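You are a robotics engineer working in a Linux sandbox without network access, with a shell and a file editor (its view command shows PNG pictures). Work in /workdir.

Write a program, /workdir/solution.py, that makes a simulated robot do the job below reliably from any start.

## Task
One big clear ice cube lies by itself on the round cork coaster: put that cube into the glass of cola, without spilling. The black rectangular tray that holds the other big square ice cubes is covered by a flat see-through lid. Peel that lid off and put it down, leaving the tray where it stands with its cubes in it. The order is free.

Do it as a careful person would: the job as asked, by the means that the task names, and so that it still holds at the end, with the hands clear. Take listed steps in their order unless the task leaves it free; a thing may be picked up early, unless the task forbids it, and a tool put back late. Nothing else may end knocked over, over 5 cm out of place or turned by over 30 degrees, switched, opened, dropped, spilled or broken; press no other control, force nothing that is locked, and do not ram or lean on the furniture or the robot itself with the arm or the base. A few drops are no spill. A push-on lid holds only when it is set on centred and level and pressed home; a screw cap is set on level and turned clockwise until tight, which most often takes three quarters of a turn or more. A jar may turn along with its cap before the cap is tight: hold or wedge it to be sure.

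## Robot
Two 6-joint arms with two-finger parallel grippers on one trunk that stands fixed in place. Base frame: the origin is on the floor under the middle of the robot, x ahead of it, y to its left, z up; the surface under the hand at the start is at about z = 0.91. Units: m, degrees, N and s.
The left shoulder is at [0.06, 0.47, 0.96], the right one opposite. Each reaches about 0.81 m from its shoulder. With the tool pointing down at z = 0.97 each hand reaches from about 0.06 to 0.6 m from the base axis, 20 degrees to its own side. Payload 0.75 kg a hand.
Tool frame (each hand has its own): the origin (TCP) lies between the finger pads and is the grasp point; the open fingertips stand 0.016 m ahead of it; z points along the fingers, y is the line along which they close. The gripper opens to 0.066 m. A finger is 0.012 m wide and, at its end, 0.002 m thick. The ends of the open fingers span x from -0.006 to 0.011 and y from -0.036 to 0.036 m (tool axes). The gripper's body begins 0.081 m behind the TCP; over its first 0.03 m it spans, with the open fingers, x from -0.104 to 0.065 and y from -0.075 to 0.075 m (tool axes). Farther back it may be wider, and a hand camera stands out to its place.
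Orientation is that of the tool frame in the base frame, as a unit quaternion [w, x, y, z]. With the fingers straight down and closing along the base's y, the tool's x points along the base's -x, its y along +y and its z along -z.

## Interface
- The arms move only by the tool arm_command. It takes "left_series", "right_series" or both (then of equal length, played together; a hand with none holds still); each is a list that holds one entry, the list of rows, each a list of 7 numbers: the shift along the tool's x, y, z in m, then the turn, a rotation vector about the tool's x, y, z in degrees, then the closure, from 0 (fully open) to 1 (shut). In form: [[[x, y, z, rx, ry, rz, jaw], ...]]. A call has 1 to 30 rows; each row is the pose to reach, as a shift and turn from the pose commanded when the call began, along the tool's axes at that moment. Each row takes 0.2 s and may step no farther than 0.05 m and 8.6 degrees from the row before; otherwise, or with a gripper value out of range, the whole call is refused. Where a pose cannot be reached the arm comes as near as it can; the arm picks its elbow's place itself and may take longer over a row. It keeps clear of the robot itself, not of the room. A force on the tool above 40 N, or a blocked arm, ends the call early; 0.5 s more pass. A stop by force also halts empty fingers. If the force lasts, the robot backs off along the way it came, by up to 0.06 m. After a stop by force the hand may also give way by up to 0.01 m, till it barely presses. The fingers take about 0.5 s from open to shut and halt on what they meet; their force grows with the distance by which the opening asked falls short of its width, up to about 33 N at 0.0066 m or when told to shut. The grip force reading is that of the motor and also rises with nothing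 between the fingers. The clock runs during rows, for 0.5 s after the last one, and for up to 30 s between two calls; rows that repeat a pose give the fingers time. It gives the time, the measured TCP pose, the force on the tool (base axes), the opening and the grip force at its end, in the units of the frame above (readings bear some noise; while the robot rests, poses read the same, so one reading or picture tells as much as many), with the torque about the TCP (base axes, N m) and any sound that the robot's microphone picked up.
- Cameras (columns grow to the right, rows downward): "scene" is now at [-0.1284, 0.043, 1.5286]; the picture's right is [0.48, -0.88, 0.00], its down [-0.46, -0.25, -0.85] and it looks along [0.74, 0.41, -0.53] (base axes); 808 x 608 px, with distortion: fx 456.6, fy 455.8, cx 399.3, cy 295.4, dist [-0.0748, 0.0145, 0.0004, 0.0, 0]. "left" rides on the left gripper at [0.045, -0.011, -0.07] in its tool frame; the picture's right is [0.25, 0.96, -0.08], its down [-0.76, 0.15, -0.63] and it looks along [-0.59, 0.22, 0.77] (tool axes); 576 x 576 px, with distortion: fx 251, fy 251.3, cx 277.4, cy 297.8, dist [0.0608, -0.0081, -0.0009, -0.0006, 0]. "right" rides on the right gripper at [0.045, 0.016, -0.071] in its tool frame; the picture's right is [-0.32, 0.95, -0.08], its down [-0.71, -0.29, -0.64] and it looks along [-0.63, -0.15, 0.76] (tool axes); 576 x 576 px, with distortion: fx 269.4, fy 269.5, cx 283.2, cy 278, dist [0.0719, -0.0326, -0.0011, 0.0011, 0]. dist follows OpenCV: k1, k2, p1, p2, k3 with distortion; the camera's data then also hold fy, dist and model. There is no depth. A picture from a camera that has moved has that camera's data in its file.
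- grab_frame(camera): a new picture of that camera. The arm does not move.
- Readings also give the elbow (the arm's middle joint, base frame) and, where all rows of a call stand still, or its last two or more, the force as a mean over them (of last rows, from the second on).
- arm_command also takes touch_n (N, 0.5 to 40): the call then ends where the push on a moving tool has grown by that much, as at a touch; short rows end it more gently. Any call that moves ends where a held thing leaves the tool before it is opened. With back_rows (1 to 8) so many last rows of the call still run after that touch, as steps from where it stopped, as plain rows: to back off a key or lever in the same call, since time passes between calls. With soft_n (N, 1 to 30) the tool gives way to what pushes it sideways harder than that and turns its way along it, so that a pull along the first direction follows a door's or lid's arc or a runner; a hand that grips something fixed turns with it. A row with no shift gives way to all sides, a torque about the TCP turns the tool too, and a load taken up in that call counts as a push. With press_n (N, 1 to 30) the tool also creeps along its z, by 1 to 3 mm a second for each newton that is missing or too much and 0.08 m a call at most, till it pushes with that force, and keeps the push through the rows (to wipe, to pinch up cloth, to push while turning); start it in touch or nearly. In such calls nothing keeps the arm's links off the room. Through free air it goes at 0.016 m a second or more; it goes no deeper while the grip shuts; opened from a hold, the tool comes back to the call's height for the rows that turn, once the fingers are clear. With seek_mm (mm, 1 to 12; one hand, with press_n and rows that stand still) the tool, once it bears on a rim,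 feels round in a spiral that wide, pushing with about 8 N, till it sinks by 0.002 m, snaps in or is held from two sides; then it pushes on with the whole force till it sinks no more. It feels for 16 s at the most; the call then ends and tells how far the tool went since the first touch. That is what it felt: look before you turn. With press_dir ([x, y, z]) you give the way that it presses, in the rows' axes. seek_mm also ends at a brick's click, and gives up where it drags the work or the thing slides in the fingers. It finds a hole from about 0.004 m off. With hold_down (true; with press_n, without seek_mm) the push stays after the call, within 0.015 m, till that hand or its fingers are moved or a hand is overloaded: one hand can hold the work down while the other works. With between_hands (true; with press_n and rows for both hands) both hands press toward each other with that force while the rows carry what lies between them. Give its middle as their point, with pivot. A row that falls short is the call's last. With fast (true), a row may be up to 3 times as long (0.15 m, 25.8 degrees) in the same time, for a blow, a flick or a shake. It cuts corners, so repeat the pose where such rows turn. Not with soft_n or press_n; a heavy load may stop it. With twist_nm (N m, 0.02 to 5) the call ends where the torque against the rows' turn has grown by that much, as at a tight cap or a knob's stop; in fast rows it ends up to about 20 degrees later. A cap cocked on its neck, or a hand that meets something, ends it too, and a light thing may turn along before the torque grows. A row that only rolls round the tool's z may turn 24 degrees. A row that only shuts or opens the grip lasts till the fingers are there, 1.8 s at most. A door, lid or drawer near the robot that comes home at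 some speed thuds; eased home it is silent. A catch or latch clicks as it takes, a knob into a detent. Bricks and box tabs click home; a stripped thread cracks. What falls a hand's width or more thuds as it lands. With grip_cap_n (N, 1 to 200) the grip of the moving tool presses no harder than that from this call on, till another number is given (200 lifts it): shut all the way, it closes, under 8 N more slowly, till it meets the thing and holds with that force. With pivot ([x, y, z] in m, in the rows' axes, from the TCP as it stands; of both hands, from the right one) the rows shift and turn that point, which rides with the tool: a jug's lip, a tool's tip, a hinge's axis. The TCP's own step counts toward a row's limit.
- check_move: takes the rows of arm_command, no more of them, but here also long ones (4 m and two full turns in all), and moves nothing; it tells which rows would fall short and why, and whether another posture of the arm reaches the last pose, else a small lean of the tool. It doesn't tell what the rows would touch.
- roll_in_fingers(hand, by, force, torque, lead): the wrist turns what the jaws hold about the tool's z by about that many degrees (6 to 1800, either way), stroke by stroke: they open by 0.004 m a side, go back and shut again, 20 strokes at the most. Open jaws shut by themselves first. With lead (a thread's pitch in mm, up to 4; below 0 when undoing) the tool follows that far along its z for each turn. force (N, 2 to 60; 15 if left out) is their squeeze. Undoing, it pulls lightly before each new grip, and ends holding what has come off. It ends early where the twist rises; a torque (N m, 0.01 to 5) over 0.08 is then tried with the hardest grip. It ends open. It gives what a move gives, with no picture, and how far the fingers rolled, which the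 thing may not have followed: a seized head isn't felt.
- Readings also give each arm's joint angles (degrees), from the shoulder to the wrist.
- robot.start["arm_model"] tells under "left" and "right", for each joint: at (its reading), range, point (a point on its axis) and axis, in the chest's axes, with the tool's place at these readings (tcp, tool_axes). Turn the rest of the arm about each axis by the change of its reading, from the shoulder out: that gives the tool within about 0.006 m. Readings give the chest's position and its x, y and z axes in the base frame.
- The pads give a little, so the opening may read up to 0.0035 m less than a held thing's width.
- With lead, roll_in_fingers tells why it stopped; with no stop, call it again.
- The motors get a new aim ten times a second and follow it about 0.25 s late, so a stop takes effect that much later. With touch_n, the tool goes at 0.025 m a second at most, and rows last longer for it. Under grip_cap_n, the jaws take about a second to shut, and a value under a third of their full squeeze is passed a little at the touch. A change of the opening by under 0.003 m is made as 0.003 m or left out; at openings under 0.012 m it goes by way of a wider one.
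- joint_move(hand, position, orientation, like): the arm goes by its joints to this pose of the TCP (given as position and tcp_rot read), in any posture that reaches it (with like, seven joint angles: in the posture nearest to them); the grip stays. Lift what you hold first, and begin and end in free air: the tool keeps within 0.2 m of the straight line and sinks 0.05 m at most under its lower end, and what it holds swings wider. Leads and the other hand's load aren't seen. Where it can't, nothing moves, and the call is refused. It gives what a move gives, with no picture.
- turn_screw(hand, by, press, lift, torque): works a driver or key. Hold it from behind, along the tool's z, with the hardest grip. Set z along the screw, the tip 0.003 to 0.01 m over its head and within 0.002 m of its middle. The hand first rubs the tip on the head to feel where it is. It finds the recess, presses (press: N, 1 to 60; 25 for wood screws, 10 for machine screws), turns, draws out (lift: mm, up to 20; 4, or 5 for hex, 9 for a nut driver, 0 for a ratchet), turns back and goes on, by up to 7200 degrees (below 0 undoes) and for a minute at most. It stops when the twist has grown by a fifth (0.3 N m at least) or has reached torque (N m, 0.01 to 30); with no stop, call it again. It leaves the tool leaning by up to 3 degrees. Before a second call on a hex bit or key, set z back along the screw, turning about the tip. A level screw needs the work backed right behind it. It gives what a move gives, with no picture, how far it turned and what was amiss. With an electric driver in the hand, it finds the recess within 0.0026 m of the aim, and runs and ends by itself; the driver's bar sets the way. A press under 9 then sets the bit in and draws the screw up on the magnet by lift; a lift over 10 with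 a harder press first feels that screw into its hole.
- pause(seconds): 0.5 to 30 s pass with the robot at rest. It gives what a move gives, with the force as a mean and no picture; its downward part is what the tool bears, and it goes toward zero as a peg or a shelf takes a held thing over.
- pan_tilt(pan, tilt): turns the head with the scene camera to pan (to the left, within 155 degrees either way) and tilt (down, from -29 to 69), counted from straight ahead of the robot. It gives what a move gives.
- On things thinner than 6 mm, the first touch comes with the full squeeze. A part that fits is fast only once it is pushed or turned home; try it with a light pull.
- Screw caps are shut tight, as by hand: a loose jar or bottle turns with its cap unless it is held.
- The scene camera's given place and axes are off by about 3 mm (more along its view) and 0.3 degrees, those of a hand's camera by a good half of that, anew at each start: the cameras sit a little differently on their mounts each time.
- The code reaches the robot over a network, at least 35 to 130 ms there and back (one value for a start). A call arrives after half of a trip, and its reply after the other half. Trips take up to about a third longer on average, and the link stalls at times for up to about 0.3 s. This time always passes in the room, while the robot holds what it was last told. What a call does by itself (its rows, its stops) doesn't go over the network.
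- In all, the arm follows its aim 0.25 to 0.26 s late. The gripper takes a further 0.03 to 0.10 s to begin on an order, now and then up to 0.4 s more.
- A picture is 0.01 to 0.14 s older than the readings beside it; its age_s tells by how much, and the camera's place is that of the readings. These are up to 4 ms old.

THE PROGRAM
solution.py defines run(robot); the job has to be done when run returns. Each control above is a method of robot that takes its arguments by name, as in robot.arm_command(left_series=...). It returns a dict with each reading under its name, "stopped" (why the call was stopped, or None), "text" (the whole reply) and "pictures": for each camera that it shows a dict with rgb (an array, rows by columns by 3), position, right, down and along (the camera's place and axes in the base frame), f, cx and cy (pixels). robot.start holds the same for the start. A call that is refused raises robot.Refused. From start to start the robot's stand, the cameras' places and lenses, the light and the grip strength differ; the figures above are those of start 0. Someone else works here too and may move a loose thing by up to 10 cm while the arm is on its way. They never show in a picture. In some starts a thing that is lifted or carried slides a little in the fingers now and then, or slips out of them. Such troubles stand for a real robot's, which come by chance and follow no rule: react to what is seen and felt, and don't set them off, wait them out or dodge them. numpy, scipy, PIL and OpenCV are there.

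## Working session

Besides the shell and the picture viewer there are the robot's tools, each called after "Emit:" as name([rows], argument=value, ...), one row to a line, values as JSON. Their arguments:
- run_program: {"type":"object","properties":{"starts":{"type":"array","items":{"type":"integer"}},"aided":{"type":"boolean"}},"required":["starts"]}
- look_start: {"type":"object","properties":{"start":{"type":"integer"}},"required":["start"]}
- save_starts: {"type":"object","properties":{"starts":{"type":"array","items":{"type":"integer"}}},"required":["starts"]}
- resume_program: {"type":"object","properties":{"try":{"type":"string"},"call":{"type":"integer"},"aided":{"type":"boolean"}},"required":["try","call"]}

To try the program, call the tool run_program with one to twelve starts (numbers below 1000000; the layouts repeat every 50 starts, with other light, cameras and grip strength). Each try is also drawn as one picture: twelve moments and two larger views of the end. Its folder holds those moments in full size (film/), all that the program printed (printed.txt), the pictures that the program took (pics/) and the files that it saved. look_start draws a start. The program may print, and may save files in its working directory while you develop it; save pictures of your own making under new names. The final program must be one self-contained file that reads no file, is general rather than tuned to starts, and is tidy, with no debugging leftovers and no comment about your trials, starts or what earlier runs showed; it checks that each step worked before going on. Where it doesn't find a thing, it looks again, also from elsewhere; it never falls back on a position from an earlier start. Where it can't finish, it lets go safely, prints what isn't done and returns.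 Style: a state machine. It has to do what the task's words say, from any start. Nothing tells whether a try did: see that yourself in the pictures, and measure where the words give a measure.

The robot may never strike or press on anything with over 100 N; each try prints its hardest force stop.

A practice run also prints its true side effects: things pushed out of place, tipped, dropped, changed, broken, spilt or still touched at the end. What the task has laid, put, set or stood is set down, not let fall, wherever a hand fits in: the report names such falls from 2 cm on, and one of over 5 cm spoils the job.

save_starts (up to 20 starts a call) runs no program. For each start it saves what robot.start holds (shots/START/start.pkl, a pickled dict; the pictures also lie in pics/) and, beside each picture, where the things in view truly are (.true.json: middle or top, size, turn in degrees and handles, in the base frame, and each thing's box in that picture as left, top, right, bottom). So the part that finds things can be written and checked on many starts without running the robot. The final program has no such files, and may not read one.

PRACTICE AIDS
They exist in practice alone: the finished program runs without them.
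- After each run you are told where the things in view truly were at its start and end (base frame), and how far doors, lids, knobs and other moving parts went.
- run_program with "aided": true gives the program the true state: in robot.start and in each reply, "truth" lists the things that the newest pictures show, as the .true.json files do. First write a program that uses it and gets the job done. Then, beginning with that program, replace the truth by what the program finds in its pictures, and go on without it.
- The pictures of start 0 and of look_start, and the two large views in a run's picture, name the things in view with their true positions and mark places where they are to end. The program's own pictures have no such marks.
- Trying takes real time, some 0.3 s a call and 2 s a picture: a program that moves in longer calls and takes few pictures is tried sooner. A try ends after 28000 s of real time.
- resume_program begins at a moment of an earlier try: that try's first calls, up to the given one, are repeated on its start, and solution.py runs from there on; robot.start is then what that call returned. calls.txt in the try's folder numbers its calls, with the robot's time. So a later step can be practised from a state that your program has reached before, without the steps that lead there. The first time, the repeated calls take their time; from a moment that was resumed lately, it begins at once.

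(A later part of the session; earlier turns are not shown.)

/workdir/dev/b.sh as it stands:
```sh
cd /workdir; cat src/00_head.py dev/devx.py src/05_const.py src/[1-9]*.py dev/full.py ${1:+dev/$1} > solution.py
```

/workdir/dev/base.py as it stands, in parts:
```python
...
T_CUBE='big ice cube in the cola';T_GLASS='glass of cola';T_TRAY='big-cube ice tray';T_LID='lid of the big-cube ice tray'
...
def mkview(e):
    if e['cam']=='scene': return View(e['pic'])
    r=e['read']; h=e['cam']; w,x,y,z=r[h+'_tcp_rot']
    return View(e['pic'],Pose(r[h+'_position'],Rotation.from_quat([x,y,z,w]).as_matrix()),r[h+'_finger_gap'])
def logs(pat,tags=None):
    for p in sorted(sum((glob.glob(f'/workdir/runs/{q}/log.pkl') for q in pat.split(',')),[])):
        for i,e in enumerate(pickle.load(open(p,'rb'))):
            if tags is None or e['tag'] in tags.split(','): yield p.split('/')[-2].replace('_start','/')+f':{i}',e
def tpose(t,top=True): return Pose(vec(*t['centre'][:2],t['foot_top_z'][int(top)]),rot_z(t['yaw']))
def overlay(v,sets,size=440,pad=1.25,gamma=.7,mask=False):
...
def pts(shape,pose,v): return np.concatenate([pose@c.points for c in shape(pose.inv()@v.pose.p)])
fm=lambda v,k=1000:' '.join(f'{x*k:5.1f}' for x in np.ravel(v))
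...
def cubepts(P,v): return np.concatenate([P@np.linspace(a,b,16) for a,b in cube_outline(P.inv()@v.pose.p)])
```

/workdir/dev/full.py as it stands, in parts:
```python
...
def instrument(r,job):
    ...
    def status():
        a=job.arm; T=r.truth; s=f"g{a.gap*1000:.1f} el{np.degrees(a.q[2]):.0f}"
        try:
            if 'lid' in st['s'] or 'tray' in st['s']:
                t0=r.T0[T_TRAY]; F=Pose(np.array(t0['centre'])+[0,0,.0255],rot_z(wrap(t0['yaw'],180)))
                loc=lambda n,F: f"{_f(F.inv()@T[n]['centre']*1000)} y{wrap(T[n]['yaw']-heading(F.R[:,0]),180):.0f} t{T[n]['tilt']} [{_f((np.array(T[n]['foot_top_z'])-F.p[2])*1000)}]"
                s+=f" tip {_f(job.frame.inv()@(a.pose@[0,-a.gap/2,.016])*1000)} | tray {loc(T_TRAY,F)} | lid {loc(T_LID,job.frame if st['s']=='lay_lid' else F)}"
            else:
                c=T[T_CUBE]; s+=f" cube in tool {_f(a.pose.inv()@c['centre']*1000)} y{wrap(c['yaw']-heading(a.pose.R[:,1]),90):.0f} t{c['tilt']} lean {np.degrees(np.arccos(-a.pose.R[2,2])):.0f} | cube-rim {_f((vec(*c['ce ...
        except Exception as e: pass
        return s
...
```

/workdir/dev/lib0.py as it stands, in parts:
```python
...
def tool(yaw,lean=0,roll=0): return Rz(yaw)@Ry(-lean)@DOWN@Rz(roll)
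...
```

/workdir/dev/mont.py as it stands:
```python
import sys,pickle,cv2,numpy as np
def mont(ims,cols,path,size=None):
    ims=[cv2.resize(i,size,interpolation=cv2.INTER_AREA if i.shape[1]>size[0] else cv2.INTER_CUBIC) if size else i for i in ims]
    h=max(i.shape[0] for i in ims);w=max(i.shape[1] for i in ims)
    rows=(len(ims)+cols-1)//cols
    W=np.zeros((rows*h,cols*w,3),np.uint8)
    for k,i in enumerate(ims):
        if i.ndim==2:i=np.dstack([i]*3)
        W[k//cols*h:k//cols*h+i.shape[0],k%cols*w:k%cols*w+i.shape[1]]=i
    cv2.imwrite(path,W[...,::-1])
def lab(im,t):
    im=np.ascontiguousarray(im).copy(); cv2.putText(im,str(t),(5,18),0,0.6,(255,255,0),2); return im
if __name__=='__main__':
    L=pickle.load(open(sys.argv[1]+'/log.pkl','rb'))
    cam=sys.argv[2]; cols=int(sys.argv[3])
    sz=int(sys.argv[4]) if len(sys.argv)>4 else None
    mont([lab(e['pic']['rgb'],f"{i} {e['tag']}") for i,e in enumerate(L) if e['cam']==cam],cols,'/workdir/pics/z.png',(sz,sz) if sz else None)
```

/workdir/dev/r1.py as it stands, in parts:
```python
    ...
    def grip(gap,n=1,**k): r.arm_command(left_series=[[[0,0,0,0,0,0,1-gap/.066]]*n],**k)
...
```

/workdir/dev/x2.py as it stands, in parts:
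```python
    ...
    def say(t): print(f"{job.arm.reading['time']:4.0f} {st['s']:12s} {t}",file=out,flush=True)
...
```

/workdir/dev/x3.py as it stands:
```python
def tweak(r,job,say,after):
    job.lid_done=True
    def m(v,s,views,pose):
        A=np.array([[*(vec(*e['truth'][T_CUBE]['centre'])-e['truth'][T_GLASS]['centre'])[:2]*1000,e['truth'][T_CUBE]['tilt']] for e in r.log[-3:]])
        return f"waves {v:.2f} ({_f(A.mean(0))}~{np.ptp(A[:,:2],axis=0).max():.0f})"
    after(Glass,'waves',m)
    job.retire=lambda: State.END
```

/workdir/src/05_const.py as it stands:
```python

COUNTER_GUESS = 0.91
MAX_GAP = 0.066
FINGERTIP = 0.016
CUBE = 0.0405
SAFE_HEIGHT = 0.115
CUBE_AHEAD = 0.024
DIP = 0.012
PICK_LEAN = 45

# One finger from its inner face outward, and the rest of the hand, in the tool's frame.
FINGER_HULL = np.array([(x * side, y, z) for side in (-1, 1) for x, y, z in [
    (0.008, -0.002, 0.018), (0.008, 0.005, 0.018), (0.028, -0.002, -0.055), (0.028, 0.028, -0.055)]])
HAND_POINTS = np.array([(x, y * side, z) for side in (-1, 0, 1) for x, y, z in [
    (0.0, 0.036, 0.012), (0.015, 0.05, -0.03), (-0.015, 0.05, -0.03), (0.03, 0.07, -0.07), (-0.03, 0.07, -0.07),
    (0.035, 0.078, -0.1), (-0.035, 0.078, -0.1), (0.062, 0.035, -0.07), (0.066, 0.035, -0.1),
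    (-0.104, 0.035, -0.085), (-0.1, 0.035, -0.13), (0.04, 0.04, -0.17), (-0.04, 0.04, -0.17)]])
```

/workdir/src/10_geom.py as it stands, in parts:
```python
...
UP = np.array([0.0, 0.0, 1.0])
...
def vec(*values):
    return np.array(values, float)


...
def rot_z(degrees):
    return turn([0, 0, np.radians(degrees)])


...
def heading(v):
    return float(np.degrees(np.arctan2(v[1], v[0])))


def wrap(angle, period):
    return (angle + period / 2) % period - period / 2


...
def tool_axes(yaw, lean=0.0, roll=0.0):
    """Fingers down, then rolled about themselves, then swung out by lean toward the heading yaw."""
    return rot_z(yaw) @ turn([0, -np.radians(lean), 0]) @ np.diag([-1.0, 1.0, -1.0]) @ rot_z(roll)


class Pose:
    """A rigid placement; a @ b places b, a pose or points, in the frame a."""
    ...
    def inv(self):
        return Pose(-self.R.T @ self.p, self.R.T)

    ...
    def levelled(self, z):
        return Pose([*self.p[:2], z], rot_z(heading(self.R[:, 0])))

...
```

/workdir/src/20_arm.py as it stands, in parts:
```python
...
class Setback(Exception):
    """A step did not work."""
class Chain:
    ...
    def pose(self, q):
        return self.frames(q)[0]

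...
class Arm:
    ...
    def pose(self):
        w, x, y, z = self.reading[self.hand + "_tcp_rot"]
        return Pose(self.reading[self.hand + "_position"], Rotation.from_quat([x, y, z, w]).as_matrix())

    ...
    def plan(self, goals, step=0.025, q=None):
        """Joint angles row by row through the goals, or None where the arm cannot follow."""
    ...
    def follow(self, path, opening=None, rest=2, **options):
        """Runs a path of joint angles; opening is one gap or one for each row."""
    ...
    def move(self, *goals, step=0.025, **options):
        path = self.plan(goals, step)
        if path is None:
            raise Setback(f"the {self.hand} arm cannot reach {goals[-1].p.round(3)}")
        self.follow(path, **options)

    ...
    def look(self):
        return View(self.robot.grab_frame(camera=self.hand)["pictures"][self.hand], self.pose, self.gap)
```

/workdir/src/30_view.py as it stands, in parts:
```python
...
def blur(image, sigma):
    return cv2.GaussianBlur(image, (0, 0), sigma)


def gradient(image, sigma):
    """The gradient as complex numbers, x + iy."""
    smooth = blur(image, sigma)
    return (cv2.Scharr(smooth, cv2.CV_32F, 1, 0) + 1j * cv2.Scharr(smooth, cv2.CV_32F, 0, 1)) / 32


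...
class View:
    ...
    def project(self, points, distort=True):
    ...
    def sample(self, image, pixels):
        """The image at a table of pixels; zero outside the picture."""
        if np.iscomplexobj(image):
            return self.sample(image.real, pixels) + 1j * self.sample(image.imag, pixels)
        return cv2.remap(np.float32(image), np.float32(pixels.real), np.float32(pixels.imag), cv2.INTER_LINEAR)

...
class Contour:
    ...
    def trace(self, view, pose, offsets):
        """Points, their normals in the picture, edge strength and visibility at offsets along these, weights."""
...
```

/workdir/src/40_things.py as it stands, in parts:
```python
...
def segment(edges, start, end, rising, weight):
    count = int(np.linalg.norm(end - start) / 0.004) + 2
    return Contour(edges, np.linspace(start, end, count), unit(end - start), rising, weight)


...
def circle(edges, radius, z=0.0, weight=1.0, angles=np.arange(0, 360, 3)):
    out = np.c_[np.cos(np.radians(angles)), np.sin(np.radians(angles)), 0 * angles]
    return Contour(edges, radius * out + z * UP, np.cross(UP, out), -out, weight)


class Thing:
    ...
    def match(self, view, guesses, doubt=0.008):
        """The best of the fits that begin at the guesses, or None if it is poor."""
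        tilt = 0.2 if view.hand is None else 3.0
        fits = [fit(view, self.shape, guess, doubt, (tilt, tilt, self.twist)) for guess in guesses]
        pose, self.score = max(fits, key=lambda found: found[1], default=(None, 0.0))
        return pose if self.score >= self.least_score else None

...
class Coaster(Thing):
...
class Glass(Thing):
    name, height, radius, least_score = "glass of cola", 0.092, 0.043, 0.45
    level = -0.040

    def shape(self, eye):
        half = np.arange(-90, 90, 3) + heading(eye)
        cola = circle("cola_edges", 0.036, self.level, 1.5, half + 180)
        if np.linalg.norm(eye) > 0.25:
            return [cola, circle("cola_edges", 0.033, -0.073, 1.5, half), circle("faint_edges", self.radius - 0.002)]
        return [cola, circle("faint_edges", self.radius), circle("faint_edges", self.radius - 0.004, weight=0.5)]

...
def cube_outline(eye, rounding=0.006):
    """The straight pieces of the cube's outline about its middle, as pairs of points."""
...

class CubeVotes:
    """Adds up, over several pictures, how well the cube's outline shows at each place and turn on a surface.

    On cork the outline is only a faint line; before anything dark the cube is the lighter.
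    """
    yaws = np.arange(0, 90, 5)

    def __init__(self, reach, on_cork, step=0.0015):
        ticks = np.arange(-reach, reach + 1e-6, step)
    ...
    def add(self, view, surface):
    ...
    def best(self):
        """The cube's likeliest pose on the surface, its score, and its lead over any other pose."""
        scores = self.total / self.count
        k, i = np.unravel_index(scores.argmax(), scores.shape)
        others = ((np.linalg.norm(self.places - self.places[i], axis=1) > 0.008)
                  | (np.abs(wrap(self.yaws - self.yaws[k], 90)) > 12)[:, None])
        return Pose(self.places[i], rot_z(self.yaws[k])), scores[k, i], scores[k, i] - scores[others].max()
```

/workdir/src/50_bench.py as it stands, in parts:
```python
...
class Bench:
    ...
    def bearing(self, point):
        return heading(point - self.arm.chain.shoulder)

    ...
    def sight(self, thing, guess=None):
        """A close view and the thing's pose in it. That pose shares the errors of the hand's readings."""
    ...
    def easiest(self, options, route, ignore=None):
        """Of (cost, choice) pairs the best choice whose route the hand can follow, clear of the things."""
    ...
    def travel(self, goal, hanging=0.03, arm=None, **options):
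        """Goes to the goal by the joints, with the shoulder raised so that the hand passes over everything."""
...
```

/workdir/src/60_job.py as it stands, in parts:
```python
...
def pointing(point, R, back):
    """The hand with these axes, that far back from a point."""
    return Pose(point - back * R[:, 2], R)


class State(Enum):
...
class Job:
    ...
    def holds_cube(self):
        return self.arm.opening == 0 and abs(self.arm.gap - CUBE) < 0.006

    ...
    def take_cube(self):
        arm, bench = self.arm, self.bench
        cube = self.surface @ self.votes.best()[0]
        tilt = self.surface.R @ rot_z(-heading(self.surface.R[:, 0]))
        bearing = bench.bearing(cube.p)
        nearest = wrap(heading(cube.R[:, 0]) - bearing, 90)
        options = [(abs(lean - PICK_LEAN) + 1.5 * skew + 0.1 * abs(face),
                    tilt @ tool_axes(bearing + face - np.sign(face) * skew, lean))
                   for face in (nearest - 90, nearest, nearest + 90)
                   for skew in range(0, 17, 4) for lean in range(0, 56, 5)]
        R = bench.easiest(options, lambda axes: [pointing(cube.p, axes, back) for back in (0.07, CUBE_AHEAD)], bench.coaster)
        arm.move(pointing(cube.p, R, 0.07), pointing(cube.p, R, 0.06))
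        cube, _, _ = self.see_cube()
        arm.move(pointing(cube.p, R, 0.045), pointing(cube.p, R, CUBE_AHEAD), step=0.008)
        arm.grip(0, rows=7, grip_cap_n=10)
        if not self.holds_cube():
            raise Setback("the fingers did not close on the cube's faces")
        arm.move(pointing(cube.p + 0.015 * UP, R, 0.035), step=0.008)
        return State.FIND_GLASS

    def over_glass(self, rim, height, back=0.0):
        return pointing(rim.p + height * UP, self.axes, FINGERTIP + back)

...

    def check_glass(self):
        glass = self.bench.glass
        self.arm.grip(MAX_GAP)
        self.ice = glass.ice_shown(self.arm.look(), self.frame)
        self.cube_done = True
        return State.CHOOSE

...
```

View /workdir/pics/z.png

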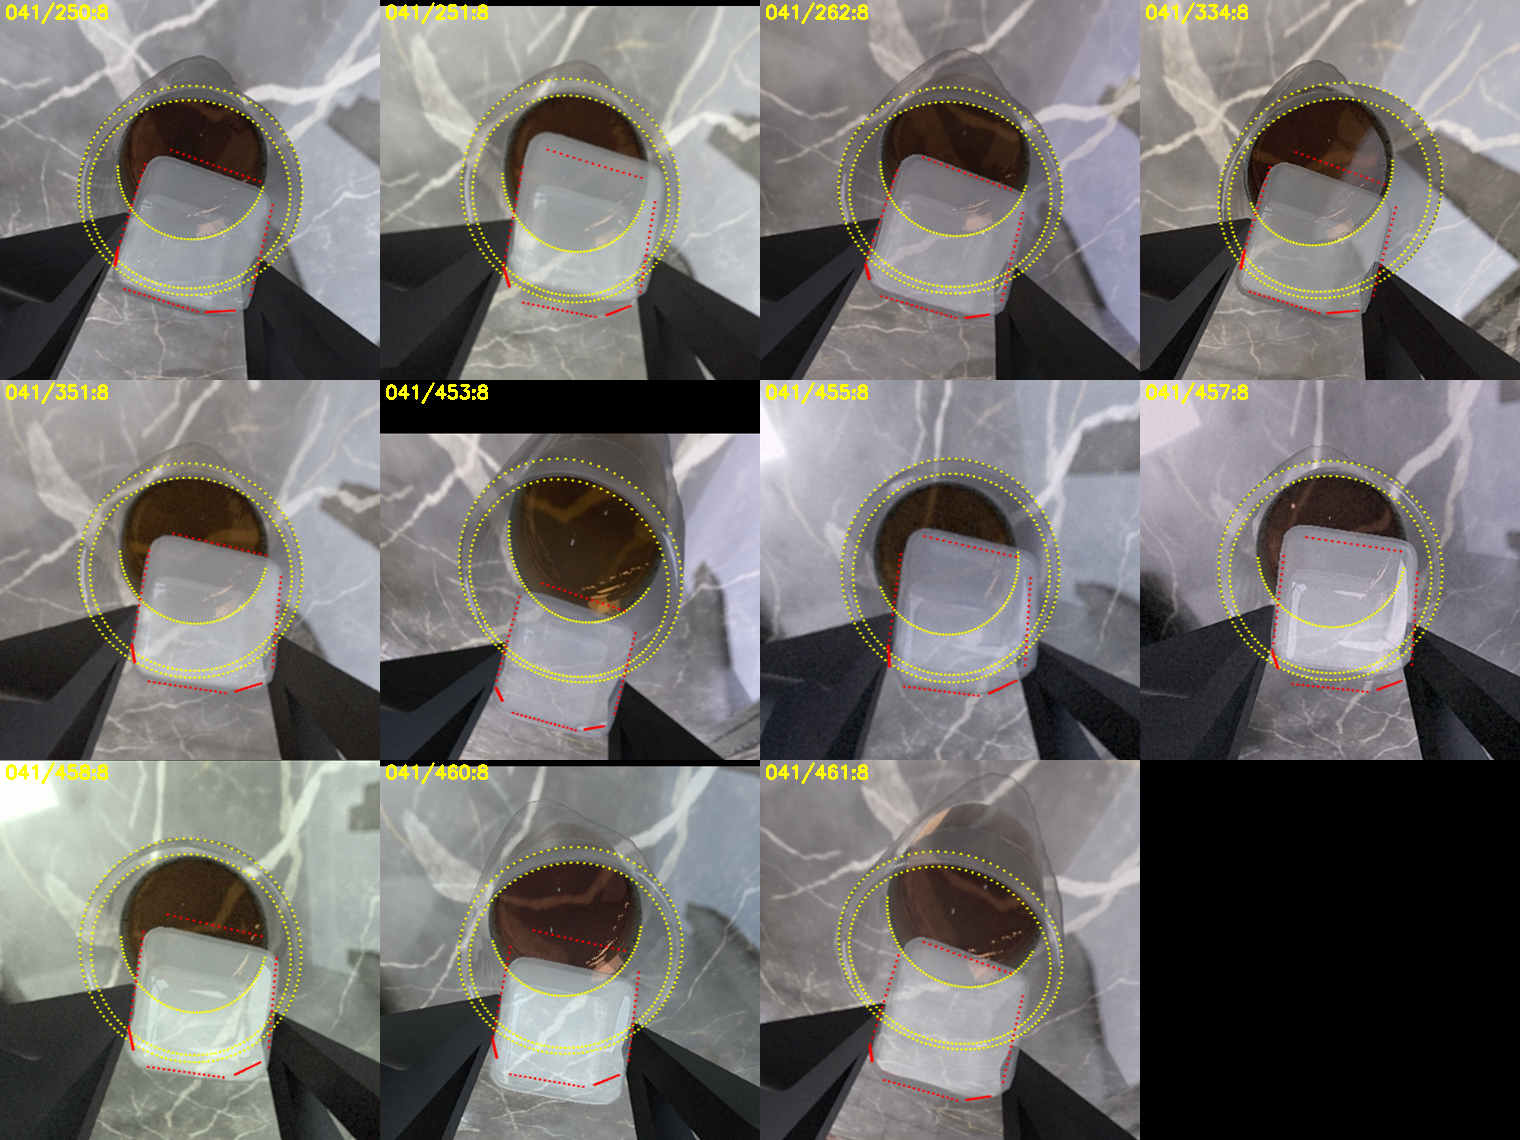

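```bash
cd /workdir && cat > dev/t33.py <<'E'
exec(open('dev/base.py').read())
import re
ims=[]
for p in sorted(glob.glob('runs/'+sys.argv[1])):
    L=[(n,e) for n,e in logs(p[5:],'take_cube')]
    if not L: continue
    n,e=L[-1]; v=mkview(e); T=e['truth']; S=open(p+'/say.txt').read()
    rad=float(re.search(r'spot coaster.* r([\d.]+)',S)[1])
    err=np.array(re.search(r'take_cube +sight coaster \S+ err (\S+) (\S+) (\S+)',S).groups(),float)
    cit=np.array(re.findall(r'take_cube .*cube in tool (\S+) (\S+) (\S+)',S),float)
    print(n,'r',rad,'true',T['coaster']['size'],'pred',fm(cit[0]+err@v.hand.R,1),'|',fm(cit[1]+err@v.hand.R,1),'|',fm(cit[2]+err@v.hand.R,1),'|',fm(cit[3]+err@v.hand.R,1))
E
python dev/t33.py '041*'; grep -E "sight|votes|spot" runs/041_start452/say.txt | head -12; python - <<'E'
exec(open('dev/base.py').read())
ims=[]
for n,e in list(logs('041_start452','find_cube'))[:4]:
    v=mkview(e); T=e['truth']; c=Coaster(); P=c.match(v,[tpose(T['coaster']).levelled(T['coaster']['foot_top_z'][1])])
    C=P@Pose([0,0,CUBE/2],rot_z(T[T_CUBE]['yaw']))
    ims.append(np.vstack([overlay(v,[(np.r_[pts(c.shape,P,v),cubepts(C,v)],None)],size=380),overlay(v,[(np.r_[pts(c.shape,P,v),cubepts(C,v)],(255,0,0))],size=380)]))
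cv2.imwrite(Z,np.hstack(ims)[...,::-1])
E
```

```text
041/250:6 r 47.5 true [0.095, 0.095, 0.006] pred  -1.3  -7.9  63.4 |   0.7   0.1  23.4 |   0.7   1.1  23.4 |  -0.3   0.1  23.4
041/251:6 r 48.3 true [0.096, 0.096, 0.006] pred  -6.8  -1.5  57.9 |   0.2   0.5  25.9 |   1.2   2.5  23.9 |   0.2   1.5  23.9
041/262:6 r 48.5 true [0.096, 0.096, 0.006] pred  -6.4   2.0  56.3 |  -1.4  -1.0  24.3 |  -0.4  -0.0  24.3 |  -0.4  -0.0  23.3
041/334:6 r 47.9 true [0.096, 0.096, 0.006] pred   5.8  12.0  62.5 |   1.8  -1.0  23.5 |   2.8  -4.0  22.5 |   2.8  -3.0  23.5
041/351:6 r 48.1 true [0.096, 0.096, 0.006] pred  -1.6 -10.1  63.3 |   1.4  -2.1  24.3 |   0.4  -1.1  23.3 |   0.4  -3.1  22.3
041/453:6 r 46.9 true [0.093, 0.093, 0.006] pred   4.1  -3.1  62.1 |  -1.9   2.9  22.1 |   0.1   3.9  22.1 |   0.1   3.9  21.1
041/455:6 r 49.3 true [0.098, 0.098, 0.006] pred   0.6   2.9  54.1 |  -0.4  -0.1  22.1 |   0.6   3.9  22.1 |   1.6   3.9  23.1
041/457:6 r 50.4 true [0.099, 0.099, 0.006] pred   0.9  -2.1  61.3 |  -0.1   0.9  23.3 |   1.9   0.9  23.3 |   0.9  -0.1  23.3
041/458:6 r 50.4 true [0.1, 0.1, 0.006] pred   0.8  -3.7  62.8 |  -3.2  -0.7  23.8 |  -2.2   0.3  22.8 |  -3.2   0.3  23.8
041/460:6 r 48.5 true [0.096, 0.096, 0.006] pred   3.1   6.6  64.6 |  -1.9  -1.4  22.6 |  -2.9  -1.4  22.6 |  -2.9  -0.4  22.6
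041/461:6 r 49.5 true [0.098, 0.098, 0.006] pred -10.4   0.5  55.7 |  -1.4   1.5  23.7 |  -0.4   2.5  23.7 |  -1.4   2.5  22.7
   5 choose       spot ice tray head 0.57 err 10 -3 -1 r0.0 #3
   5 choose       spot glass of cola head 0.59 err 5 -4 -1 r43.0 #3
   5 choose       spot coaster head 1.01 err 6 -5 -1 r50.4 #3
  13 find_cube    sight coaster 0.97 err 2 4 -5 #4
  13 find_cube    votes -33 0 20 y65 0.17 lead 0.00 true y84
  14 find_cube    sight coaster 0.95 err 1 3 -4 #5
  14 find_cube    votes 0 0 20 y85 0.16 lead 0.03 true y84
  18 find_cube    sight coaster 0.95 err 2 3 -2 #6
  18 find_cube    votes 0 0 20 y85 0.17 lead 0.09 true y84
  22 find_cube    sight coaster 0.93 err -0 2 -6 #7
  22 find_cube    votes 0 0 20 y80 0.19 lead 0.10 true y84
  32 choose       spot ice tray head 0.57 err 10 -3 -1 r0.0 #8
```

View /workdir/pics/z.png

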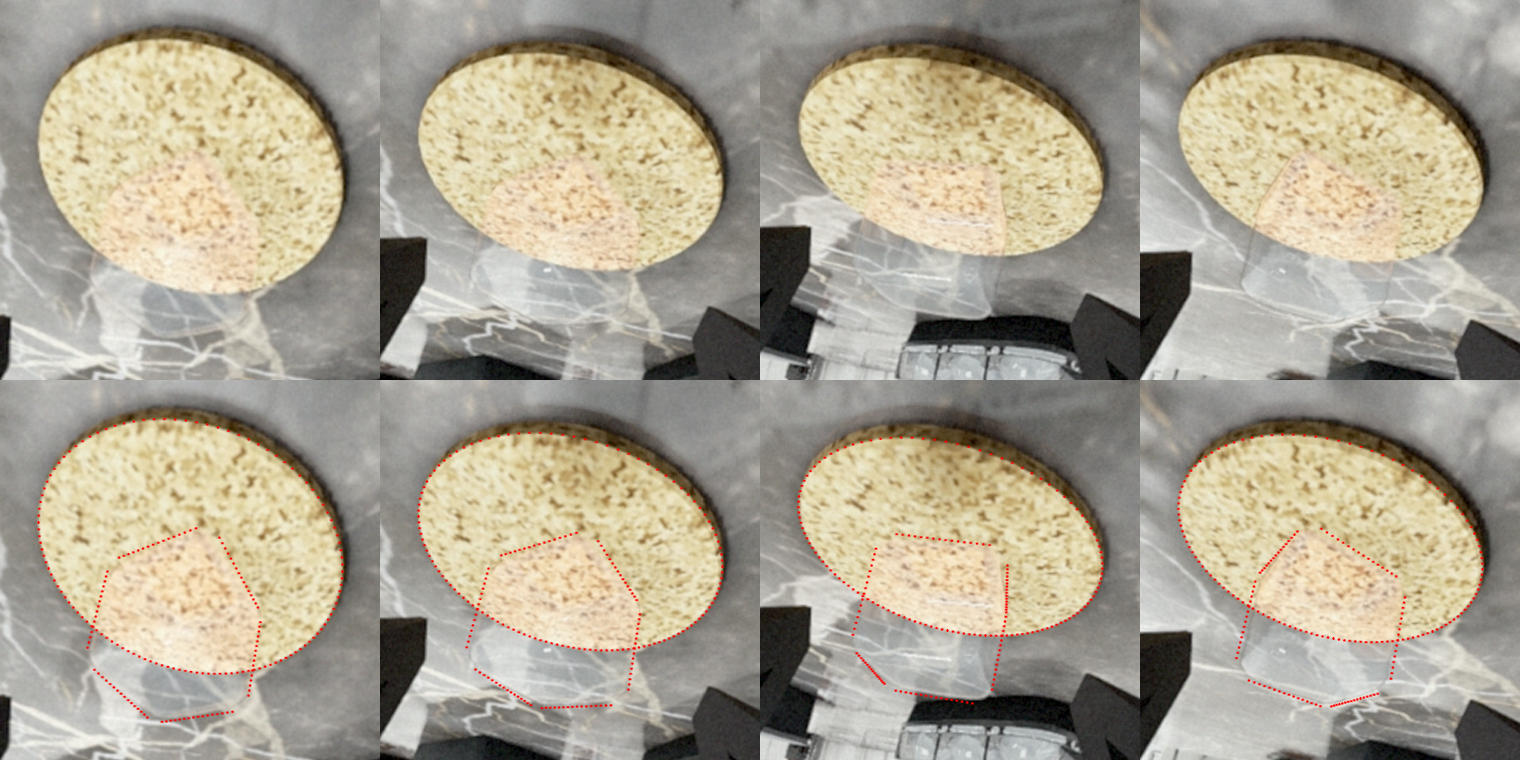

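```bash
cd /workdir && cat > dev/t34.py <<'E'
exec(open('dev/base.py').read())
import re
def faint(self,w,s):
    slope = gradient(self.light, 0.4)
    lines = sum(gradient(np.float32(part), 0.1) ** 2 for part in (slope.real, slope.imag))
    b=self.balanced
    tint=b[...,0]*.75+b[...,2]*.25-b[...,1]
    squared = slope ** 2 + 0.7 * lines + 3 * gradient(self.warmth, 0.7) ** 2+w*gradient(tint,s)**2
    bold = blur(np.abs(gradient(self.light, 1.5)) ** 2, 1.5) / 0.1 ** 2
    return squared / (0.6 * np.abs(squared) + 0.6 * blur(np.abs(squared), 3) + 0.004 ** 2) / (1 + bold ** 2)
O=[(0,1),(15,1.2),(50,1.5),(120,2)]
R=[]
for p in sorted(sum((glob.glob('runs/'+q) for q in sys.argv[1].split(',')),[])):
    L=[e for n,e in logs(p[5:],'find_cube')][:2]
    if len(L)<2: continue
    T=L[-1]['truth']; c=Coaster(); c.radius=T['coaster']['size'][0]/2
    V=[mkview(e) for e in L]; P=[c.match(v,[Pose(tpose(T['coaster']).p)]) for v in V]
    row=[];s=p[5:]
    for o in O:
        cv=CubeVotes(.036,True)
        for v,q in zip(V,P): v.__dict__['faint_edges']=faint(v,*o); cv.add(v,q)
        b=cv.best(); dy=wrap(heading(b[0].R[:,0])-T[T_CUBE]['yaw'],90); d=np.hypot(*b[0].p[:2])*1000
        s+=f' | {d:.0f} y{dy:.0f} {b[1]:.2f} {b[2]:.2f}'; row.append((d,abs(dy),b[1],b[2]))
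    R.append(row)
    if min(r[3] for r in row)<.13: print(s)
R=np.array(R); print(len(R)); print(R.mean(0)); print(R.min(0)[:,2:]); print(R.max(0)[:,:2])
E
python dev/t34.py '028*,029*,036*,041*'
```

```text
028_start265 | 0 y0 0.30 0.12 | 0 y0 0.32 0.14 | 0 y0 0.35 0.16 | 0 y0 0.38 0.17
029_start252 | 2 y-9 0.21 0.02 | 0 y-4 0.24 0.02 | 0 y-4 0.30 0.04 | 0 y-4 0.37 0.06
029_start269 | 0 y-2 0.29 0.11 | 0 y-2 0.29 0.11 | 0 y-2 0.29 0.10 | 0 y-2 0.29 0.10
029_start274 | 2 y3 0.31 0.09 | 0 y3 0.41 0.16 | 0 y3 0.49 0.19 | 0 y3 0.53 0.18
036_start351 | 0 y-1 0.33 0.09 | 0 y4 0.45 0.25 | 0 y4 0.55 0.31 | 0 y4 0.61 0.33
041_start452 | 2 y-9 0.17 0.01 | 0 y-4 0.30 0.06 | 0 y-4 0.45 0.12 | 0 y-4 0.53 0.13
041_start453 | 0 y-6 0.34 0.10 | 0 y-6 0.36 0.10 | 0 y-1 0.39 0.13 | 0 y-1 0.42 0.16
041_start455 | 0 y2 0.26 0.08 | 0 y2 0.31 0.11 | 0 y2 0.37 0.14 | 0 y2 0.41 0.15
34
[[0.1689 2.8235 0.4218 0.2108]
 [0.     2.6176 0.4507 0.2297]
 [0.     2.4706 0.4832 0.2452]
 [0.     2.4706 0.5109 0.2519]]
[[0.1707 0.0069]
 [0.2372 0.0212]
 [0.2891 0.042 ]
 [0.2913 0.0607]]
[[2.1213 9.    ]
 [0.     6.    ]
 [0.     6.    ]
 [0.     6.    ]]
```

```bash
cd /workdir && sed -i 's/"glass of cola", 0.092, 0.043, 0.45/"glass of cola", 0.092, 0.0412, 0.45/; s/circle("faint_edges", self.radius - 0.002)\]/circle("faint_edges", self.radius)]/' src/40_things.py && cat > dev/t35.py <<'E'
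exec(open('dev/base.py').read())
D=[]
for p in sorted(sum((glob.glob('runs/'+q) for q in sys.argv[1].split(',')),[])):
    L=[(n,e) for n,e in logs(p[5:],'find_glass')]
    if not L: continue
    e0=[e for n,e in logs(p[5:],'take_cube')][-1]
    D.append((L[-1][0],L[-1][1],mkview(L[-1][1]),mkview(e0)))
for R0,R1,w,Rc in [(.043,.039,.5,.036),(.0412,.0372,.5,.036),(.0412,.039,.5,.036),(.0412,.039,.5,.035),(.0412,.039,.5,.034),(.042,.040,.5,.035),(.042,.040,.01,.035)]:
    g=Glass()
    def shape(eye):
        half = np.arange(-90, 90, 3) + heading(eye)
        return [circle("cola_edges", Rc, g.level, 1.5, half + 180),circle("faint_edges",R0),circle("faint_edges",R1,weight=w)]
    g.shape=shape; g.least_score=0; A=[]
    for n,e,v,v0 in D:
        T=e['truth']; P=g.match(v,[Pose(tpose(T[T_GLASS]).p)]); P=g.match(v,[P],.004)
        off=vec(*T[T_CUBE]['centre'])-tpose(T[T_GLASS]).p
        A.append([*(v.hand.inv()@(P@off))*1000,g.score])
    print(R0,R1,w,Rc,np.mean(A,0),np.std(A,0))
print([e['truth'][T_GLASS]['size'][0] for n,e,_,_ in D])
E
python dev/t35.py '036*,041*'
```

```text
0.043 0.039 0.5 0.036 [-1.7893  0.8553 29.8527  0.6248] [2.4465 1.0436 2.6763 0.0218]
0.0412 0.0372 0.5 0.036 [ 0.0566  0.6464 24.411   0.6026] [2.4309 1.0553 2.6252 0.0311]
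0.0412 0.039 0.5 0.036 [ 0.1768  0.7642 24.7161  0.5844] [2.4621 1.1448 2.9364 0.0309]
0.0412 0.039 0.5 0.035 [ 0.3929  0.3711 24.7251  0.6076] [2.4169 1.0501 2.8349 0.0279]
0.0412 0.039 0.5 0.034 [ 0.7717  0.244  24.2232  0.6001] [2.4723 1.0713 2.8222 0.0285]
0.042 0.04 0.5 0.035 [-0.3972  0.6034 26.8806  0.6159] [2.4105 1.1229 2.8143 0.0298]
0.042 0.04 0.01 0.035 [-0.4828  0.5259 27.0136  0.7034] [2.4375 1.0822 2.7553 0.0335]
[0.087, 0.087, 0.087, 0.087, 0.087, 0.087, 0.087, 0.087, 0.087, 0.087, 0.087, 0.087, 0.087, 0.087, 0.087, 0.087, 0.087, 0.087, 0.087, 0.087, 0.087, 0.087, 0.087]
```

```bash
cd /workdir && grep -n "0.0412\|self.radius" src/40_things.py && python - <<'E'
p='src/30_view.py'; s=open(p).read()
s=s.replace('''        squared = slope ** 2 + 0.7 * lines + 3 * gradient(self.warmth, 0.7) ** 2
''','''        pink = self.balanced @ np.float32([0.75, -1, 0.25])
        squared = slope ** 2 + 0.7 * lines + 3 * gradient(self.warmth, 0.7) ** 2 + 80 * gradient(pink, 1.8) ** 2
''')
open(p,'w').write(s)
E
cat > dev/t35.py <<'E'
exec(open('dev/base.py').read())
def held_offset(view, R):
    offsets=np.arange(-.012,.0121,.0005); S=[]
    g=gradient(view.light-view.warmth,1.2)
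    for x in offsets:
        C=view.hand@Pose([x,0,CUBE_AHEAD],R)
        a,b=max((C@np.array(p) for p in cube_outline(C.inv()@view.pose.p)),key=lambda p:-view.project(p.mean(0)).imag)
        px=view.project(np.linspace(a,b,30))[None]; n=1j*(px[0,-1]-px[0,0]); n*=np.sign(n.imag)/abs(n)
        S.append([np.median((view.sample(g,px)*np.conj(n)).real),np.mean((view.sample(view.light_edges,px)*np.conj(n)).real)])
    S=np.array(S); return offsets[S.argmax(0)]*1000,S.max(0)
A=[]
for p in sorted(sum((glob.glob('runs/'+q) for q in sys.argv[1].split(',')),[])):
    L=[(n,e) for n,e in logs(p[5:],'find_glass')]
    if not L: continue
    v0=mkview([e for n,e in logs(p[5:],'take_cube')][-1]); n,e=L[-1]; v=mkview(e)
    lean=np.degrees(np.arccos(-v0.hand.R[2,2]))
    g=Glass(); T=e['truth']; P=g.match(v,[Pose(tpose(T[T_GLASS]).p)]); P=g.match(v,[P],.004)
    off=vec(*T[T_CUBE]['centre'])-tpose(T[T_GLASS]).p
    c=v.hand.inv()@(P@off); x,s=held_offset(v,tool_axes(0,lean).T)
    print(n,f'{g.score:.2f} lean {lean:.0f}',fm(c),'|',fm(x,1),s.round(2)); A.append([c[0]*1000,*(x-c[0]*1000),g.score])
print(np.mean(A,0),np.std(A,0))
E
python dev/t35.py '029*,036*,041*'
```

```text
68:        return np.hypot(local[..., 0], local[..., 1]) - self.radius
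81:        return [circle("cork_edges", self.radius)]
85:        return [Pose(place) for place in Plan(view, Pose(near + self.height * UP), reach).spots(cork, self.radius)]
89:    name, height, radius, least_score = "glass of cola", 0.092, 0.0412, 0.45
96:            return [cola, circle("cola_edges", 0.033, -0.073, 1.5, half), circle("faint_edges", self.radius)]
97:        return [cola, circle("faint_edges", self.radius), circle("faint_edges", self.radius - 0.004, weight=0.5)]
106:        plan = Plan(views[0], pose @ Pose([0, 0, self.level + 0.015]), self.radius, 0.001)
029/251:8 0.61 lean 4  -1.3   1.0  15.7 |  -2.5  -2.5 [0.45 0.94]
029/252:9 0.57 lean 55  -5.4   1.0  14.7 |  -8.0  -8.0 [0.52 1.03]
029/254:12 0.64 lean 5   1.3  -2.0  13.5 |  -2.0  -2.0 [0.42 1.06]
029/256:8 0.64 lean 14   0.4   0.5  17.0 |  -0.5  -0.5 [0.42 1.03]
029/262:8 0.63 lean 16  -1.1   0.2   9.4 |  -6.0  -6.5 [0.43 0.96]
029/266:8 0.64 lean 4   2.2   1.2  17.6 |   0.5   0.5 [0.43 0.87]
029/269:8 0.53 lean 53   4.6  -0.4  31.0 |   5.0   5.0 [0.4  0.98]
029/274:8 0.55 lean 54  -0.3   0.1  10.9 |  -4.0  -4.0 [0.47 0.88]
036/300:8 0.63 lean 3  -0.5   2.1  21.0 |  -1.0  -1.0 [0.47 1.1 ]
036/301:8 0.69 lean 3  -1.1   0.4  22.2 |  -1.0  -1.0 [0.51 1.08]
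036/312:8 0.56 lean 16   0.3   2.9  23.2 |   0.0  -0.5 [0.45 0.85]
036/325:8 0.62 lean 5   1.7  -1.7  29.6 |   4.0   4.0 [0.47 1.08]
036/329:8 0.60 lean 5   0.0   0.3  20.9 |  -0.5  -0.5 [0.42 1.04]
036/334:8 0.64 lean 5  -2.2  -0.7  23.1 |  -2.5  -2.5 [0.43 0.84]
036/350:8 0.60 lean 23  -2.0   1.6  23.0 |  -3.0  -3.0 [0.45 1.1 ]
036/351:8 0.64 lean 25  -1.1   0.2  27.0 |   0.0   0.0 [0.46 1.  ]
036/362:8 0.61 lean 26   5.3   0.7  30.3 |   6.5   6.5 [0.52 1.14]
036/400:8 0.58 lean 44   1.4   2.2  27.6 |   1.5   1.5 [0.46 0.95]
036/401:8 0.61 lean 44   0.1   0.6  22.4 |   0.5   0.5 [0.45 1.07]
036/412:8 0.59 lean 46   1.3   1.1  20.1 |   1.0   1.0 [0.46 0.86]
041/250:8 0.58 lean 43  -2.0   1.3  26.4 |  -2.0  -2.0 [0.47 1.12]
041/251:8 0.61 lean 45   4.2   1.8  24.8 |   4.5   4.5 [0.46 0.92]
041/262:8 0.59 lean 46   1.7   0.3  23.2 |   1.0   1.0 [0.49 1.13]
041/334:8 0.61 lean 42  -2.7  -0.4  24.9 |  -3.5  -3.5 [0.42 0.97]
041/351:8 0.61 lean 44  -0.6  -0.2  24.8 |  -0.5  -0.5 [0.52 1.08]
041/453:8 0.58 lean 44  -1.4   0.2  23.2 |  -3.0  -3.0 [0.31 0.85]
041/455:8 0.62 lean 44   2.3   1.0  24.3 |   2.5   2.5 [0.46 1.03]
041/457:8 0.57 lean 40   2.6   0.1  28.1 |   3.0   3.0 [0.47 1.15]
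041/458:8 0.57 lean 45  -2.8   0.3  24.1 |  -3.0  -3.0 [0.52 1.07]
041/460:8 0.58 lean 51  -5.6  -0.7  22.7 |  -7.0  -7.0 [0.37 0.82]
041/461:8 0.55 lean 44   2.1   1.7  24.7 |   1.5   1.5 [0.33 0.92]
[ 0.0458 -0.6426 -0.6748  0.6016] [2.513  1.4284 1.477  0.0343]
```

```bash
cd /workdir && python - <<'E'
p='src/05_const.py'; s=open(p).read()
s=s.replace("DIP = 0.012","DIP = 0.021").replace("PICK_LEAN = 45","PICK_LEAN = 5"); open(p,'w').write(s)
p='src/40_things.py'; s=open(p).read()
s=s.replace('circle("cola_edges", 0.036, self.level','circle("cola_edges", 0.0355, self.level')
s=s.replace('''class CubeVotes:''','''def held_cube(view, expected):
    """The middle of the held cube in the tool's frame, from the edge that it turns to the camera."""
    def sharpness(middle):
        cube = view.hand @ Pose(middle, expected.R)
        ends = min(cube_outline(cube.inv() @ view.pose.p), key=lambda piece: view.project(cube @ piece).imag.sum())
        return segment("light_edges", *ends, -sum(ends), 1).trace(view, cube, np.zeros(1))[2].mean()

    middle = max((expected.p + [x, 0, 0] for x in np.arange(-0.01, 0.01, 0.0004)), key=sharpness)
    return middle if sharpness(middle) > 0.5 else expected.p


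class CubeVotes:''')
open(p,'w').write(s)
p='src/60_job.py'; s=open(p).read()
a=s.index("    def over_glass"); b=s.index("    def check_glass")
s=s[:a]+'''    def over_glass(self, height, point=(0, 0, FINGERTIP)):
        """The hand with a point of the tool that high over the middle of the rim."""
        return Pose(self.frame.p + height * UP - self.axes @ point, self.axes)

    def find_glass(self):
        arm, bench, glass = self.arm, self.bench, self.bench.glass
        self.frame, seen = glass.pose, None
        for height in (0.06, 0.033, 0.033, 0.033):
            rim = self.frame.p
            options = [(2 * lean, tool_axes(bench.bearing(rim), lean)) for lean in range(0, 51, 3)]
            self.axes = bench.easiest(options, lambda axes: [pointing(rim + z * UP, axes, CUBE_AHEAD) for z in (height, -0.04)], glass)
            if seen is None:
                bench.travel(self.over_glass(height, self.held.p), hanging=0.05)
            else:
                arm.move(self.over_glass(height, self.held.p), step=0.012)
            if not self.holds_cube():
                raise Setback("the cube has slipped out of the fingers")
            view, self.frame = bench.sight(glass, seen)
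            if seen and np.linalg.norm(seen.p - self.frame.p) < 0.008:
                self.held.p = held_cube(view, self.held)
                return State.RELEASE_CUBE
            seen = self.frame
        raise Setback("the views of the glass do not agree")

    def steady_cube(self, *gaps):
        """The fingers take up these gaps, hold the cube down until the cola is calm, and let it up slowly."""
        arm = self.arm
        down = [arm.q] + arm.plan([self.over_glass(-0.04)], 0.014)
        arm.follow([arm.q] * len(gaps) + down, [*gaps] + [0.012] * len(down), rest=12, grip_cap_n=200)
        arm.move(self.over_glass(-0.01), step=0.0012)

    def release_cube(self):
        arm = self.arm
        arm.move(*(self.over_glass(z, self.held.p) for z in (0.028, -DIP)), step=0.005)
        arm.grip(arm.gap - 0.0025, rows=1)
        self.steady_cube(0.046, 0.012)
        return State.CALM_COLA

    def calm_cola(self):
        """A cube that keeps rocking would slop the cola over."""
        arm, calm = self.arm, 0
        for _ in range(8):
            waves = self.bench.glass.waves([arm.look() for _ in range(3)], self.frame)
            calm = calm + 1 if waves < 0.04 else 0
            if calm == 2:
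                break
            if waves > 0.3:
                self.steady_cube()
            time.sleep(0.3)
        arm.move(self.over_glass(0.015), self.over_glass(0.02, (0, 0, 0.046)), step=0.008)
        return State.CHECK_GLASS

'''+s[b:]
s=s.replace('''        arm.move(pointing(cube.p + 0.015 * UP, R, 0.035), step=0.008)
''','''        self.held = Pose([0, 0, CUBE_AHEAD], R.T @ cube.R)
        arm.move(pointing(cube.p + 0.015 * UP, R, 0.035), step=0.008)
''')
open(p,'w').write(s)
p='dev/full.py'; s=open(p).read(); s=s.replace("np.arccos(-a.pose.R[2,2])","np.arccos(min(1,-a.pose.R[2,2]))").replace('''el{np.degrees(a.q[2]):.0f}"''','''el{np.degrees(a.q[2]):.0f} F{a.reading['left_ft_force'][2]:.0f}"'''); open(p,'w').write(s)
E
cat > dev/s2.sh <<'E'
for d in /workdir/runs/$1*; do echo -n "${d##*start} "; grep -E "release" $d/say.txt | sed -n '2,4p' | sed -E 's/ release_cube//; s/ el[0-9]+//; s/ cube in tool.* t/ t/; s/ \| cube-rim//' | sed -E '2,3s/ lean [0-9]+//' | tr '\n' '|'; grep -h 'waves' $d/say.txt | sed 's/.*waves//' | tr '\n' ' '; grep -h '!!!' $d/say.txt | tr '\n' ' '; echo; done
E
sh dev/b.sh x3.py
```

```text
(no output)
```

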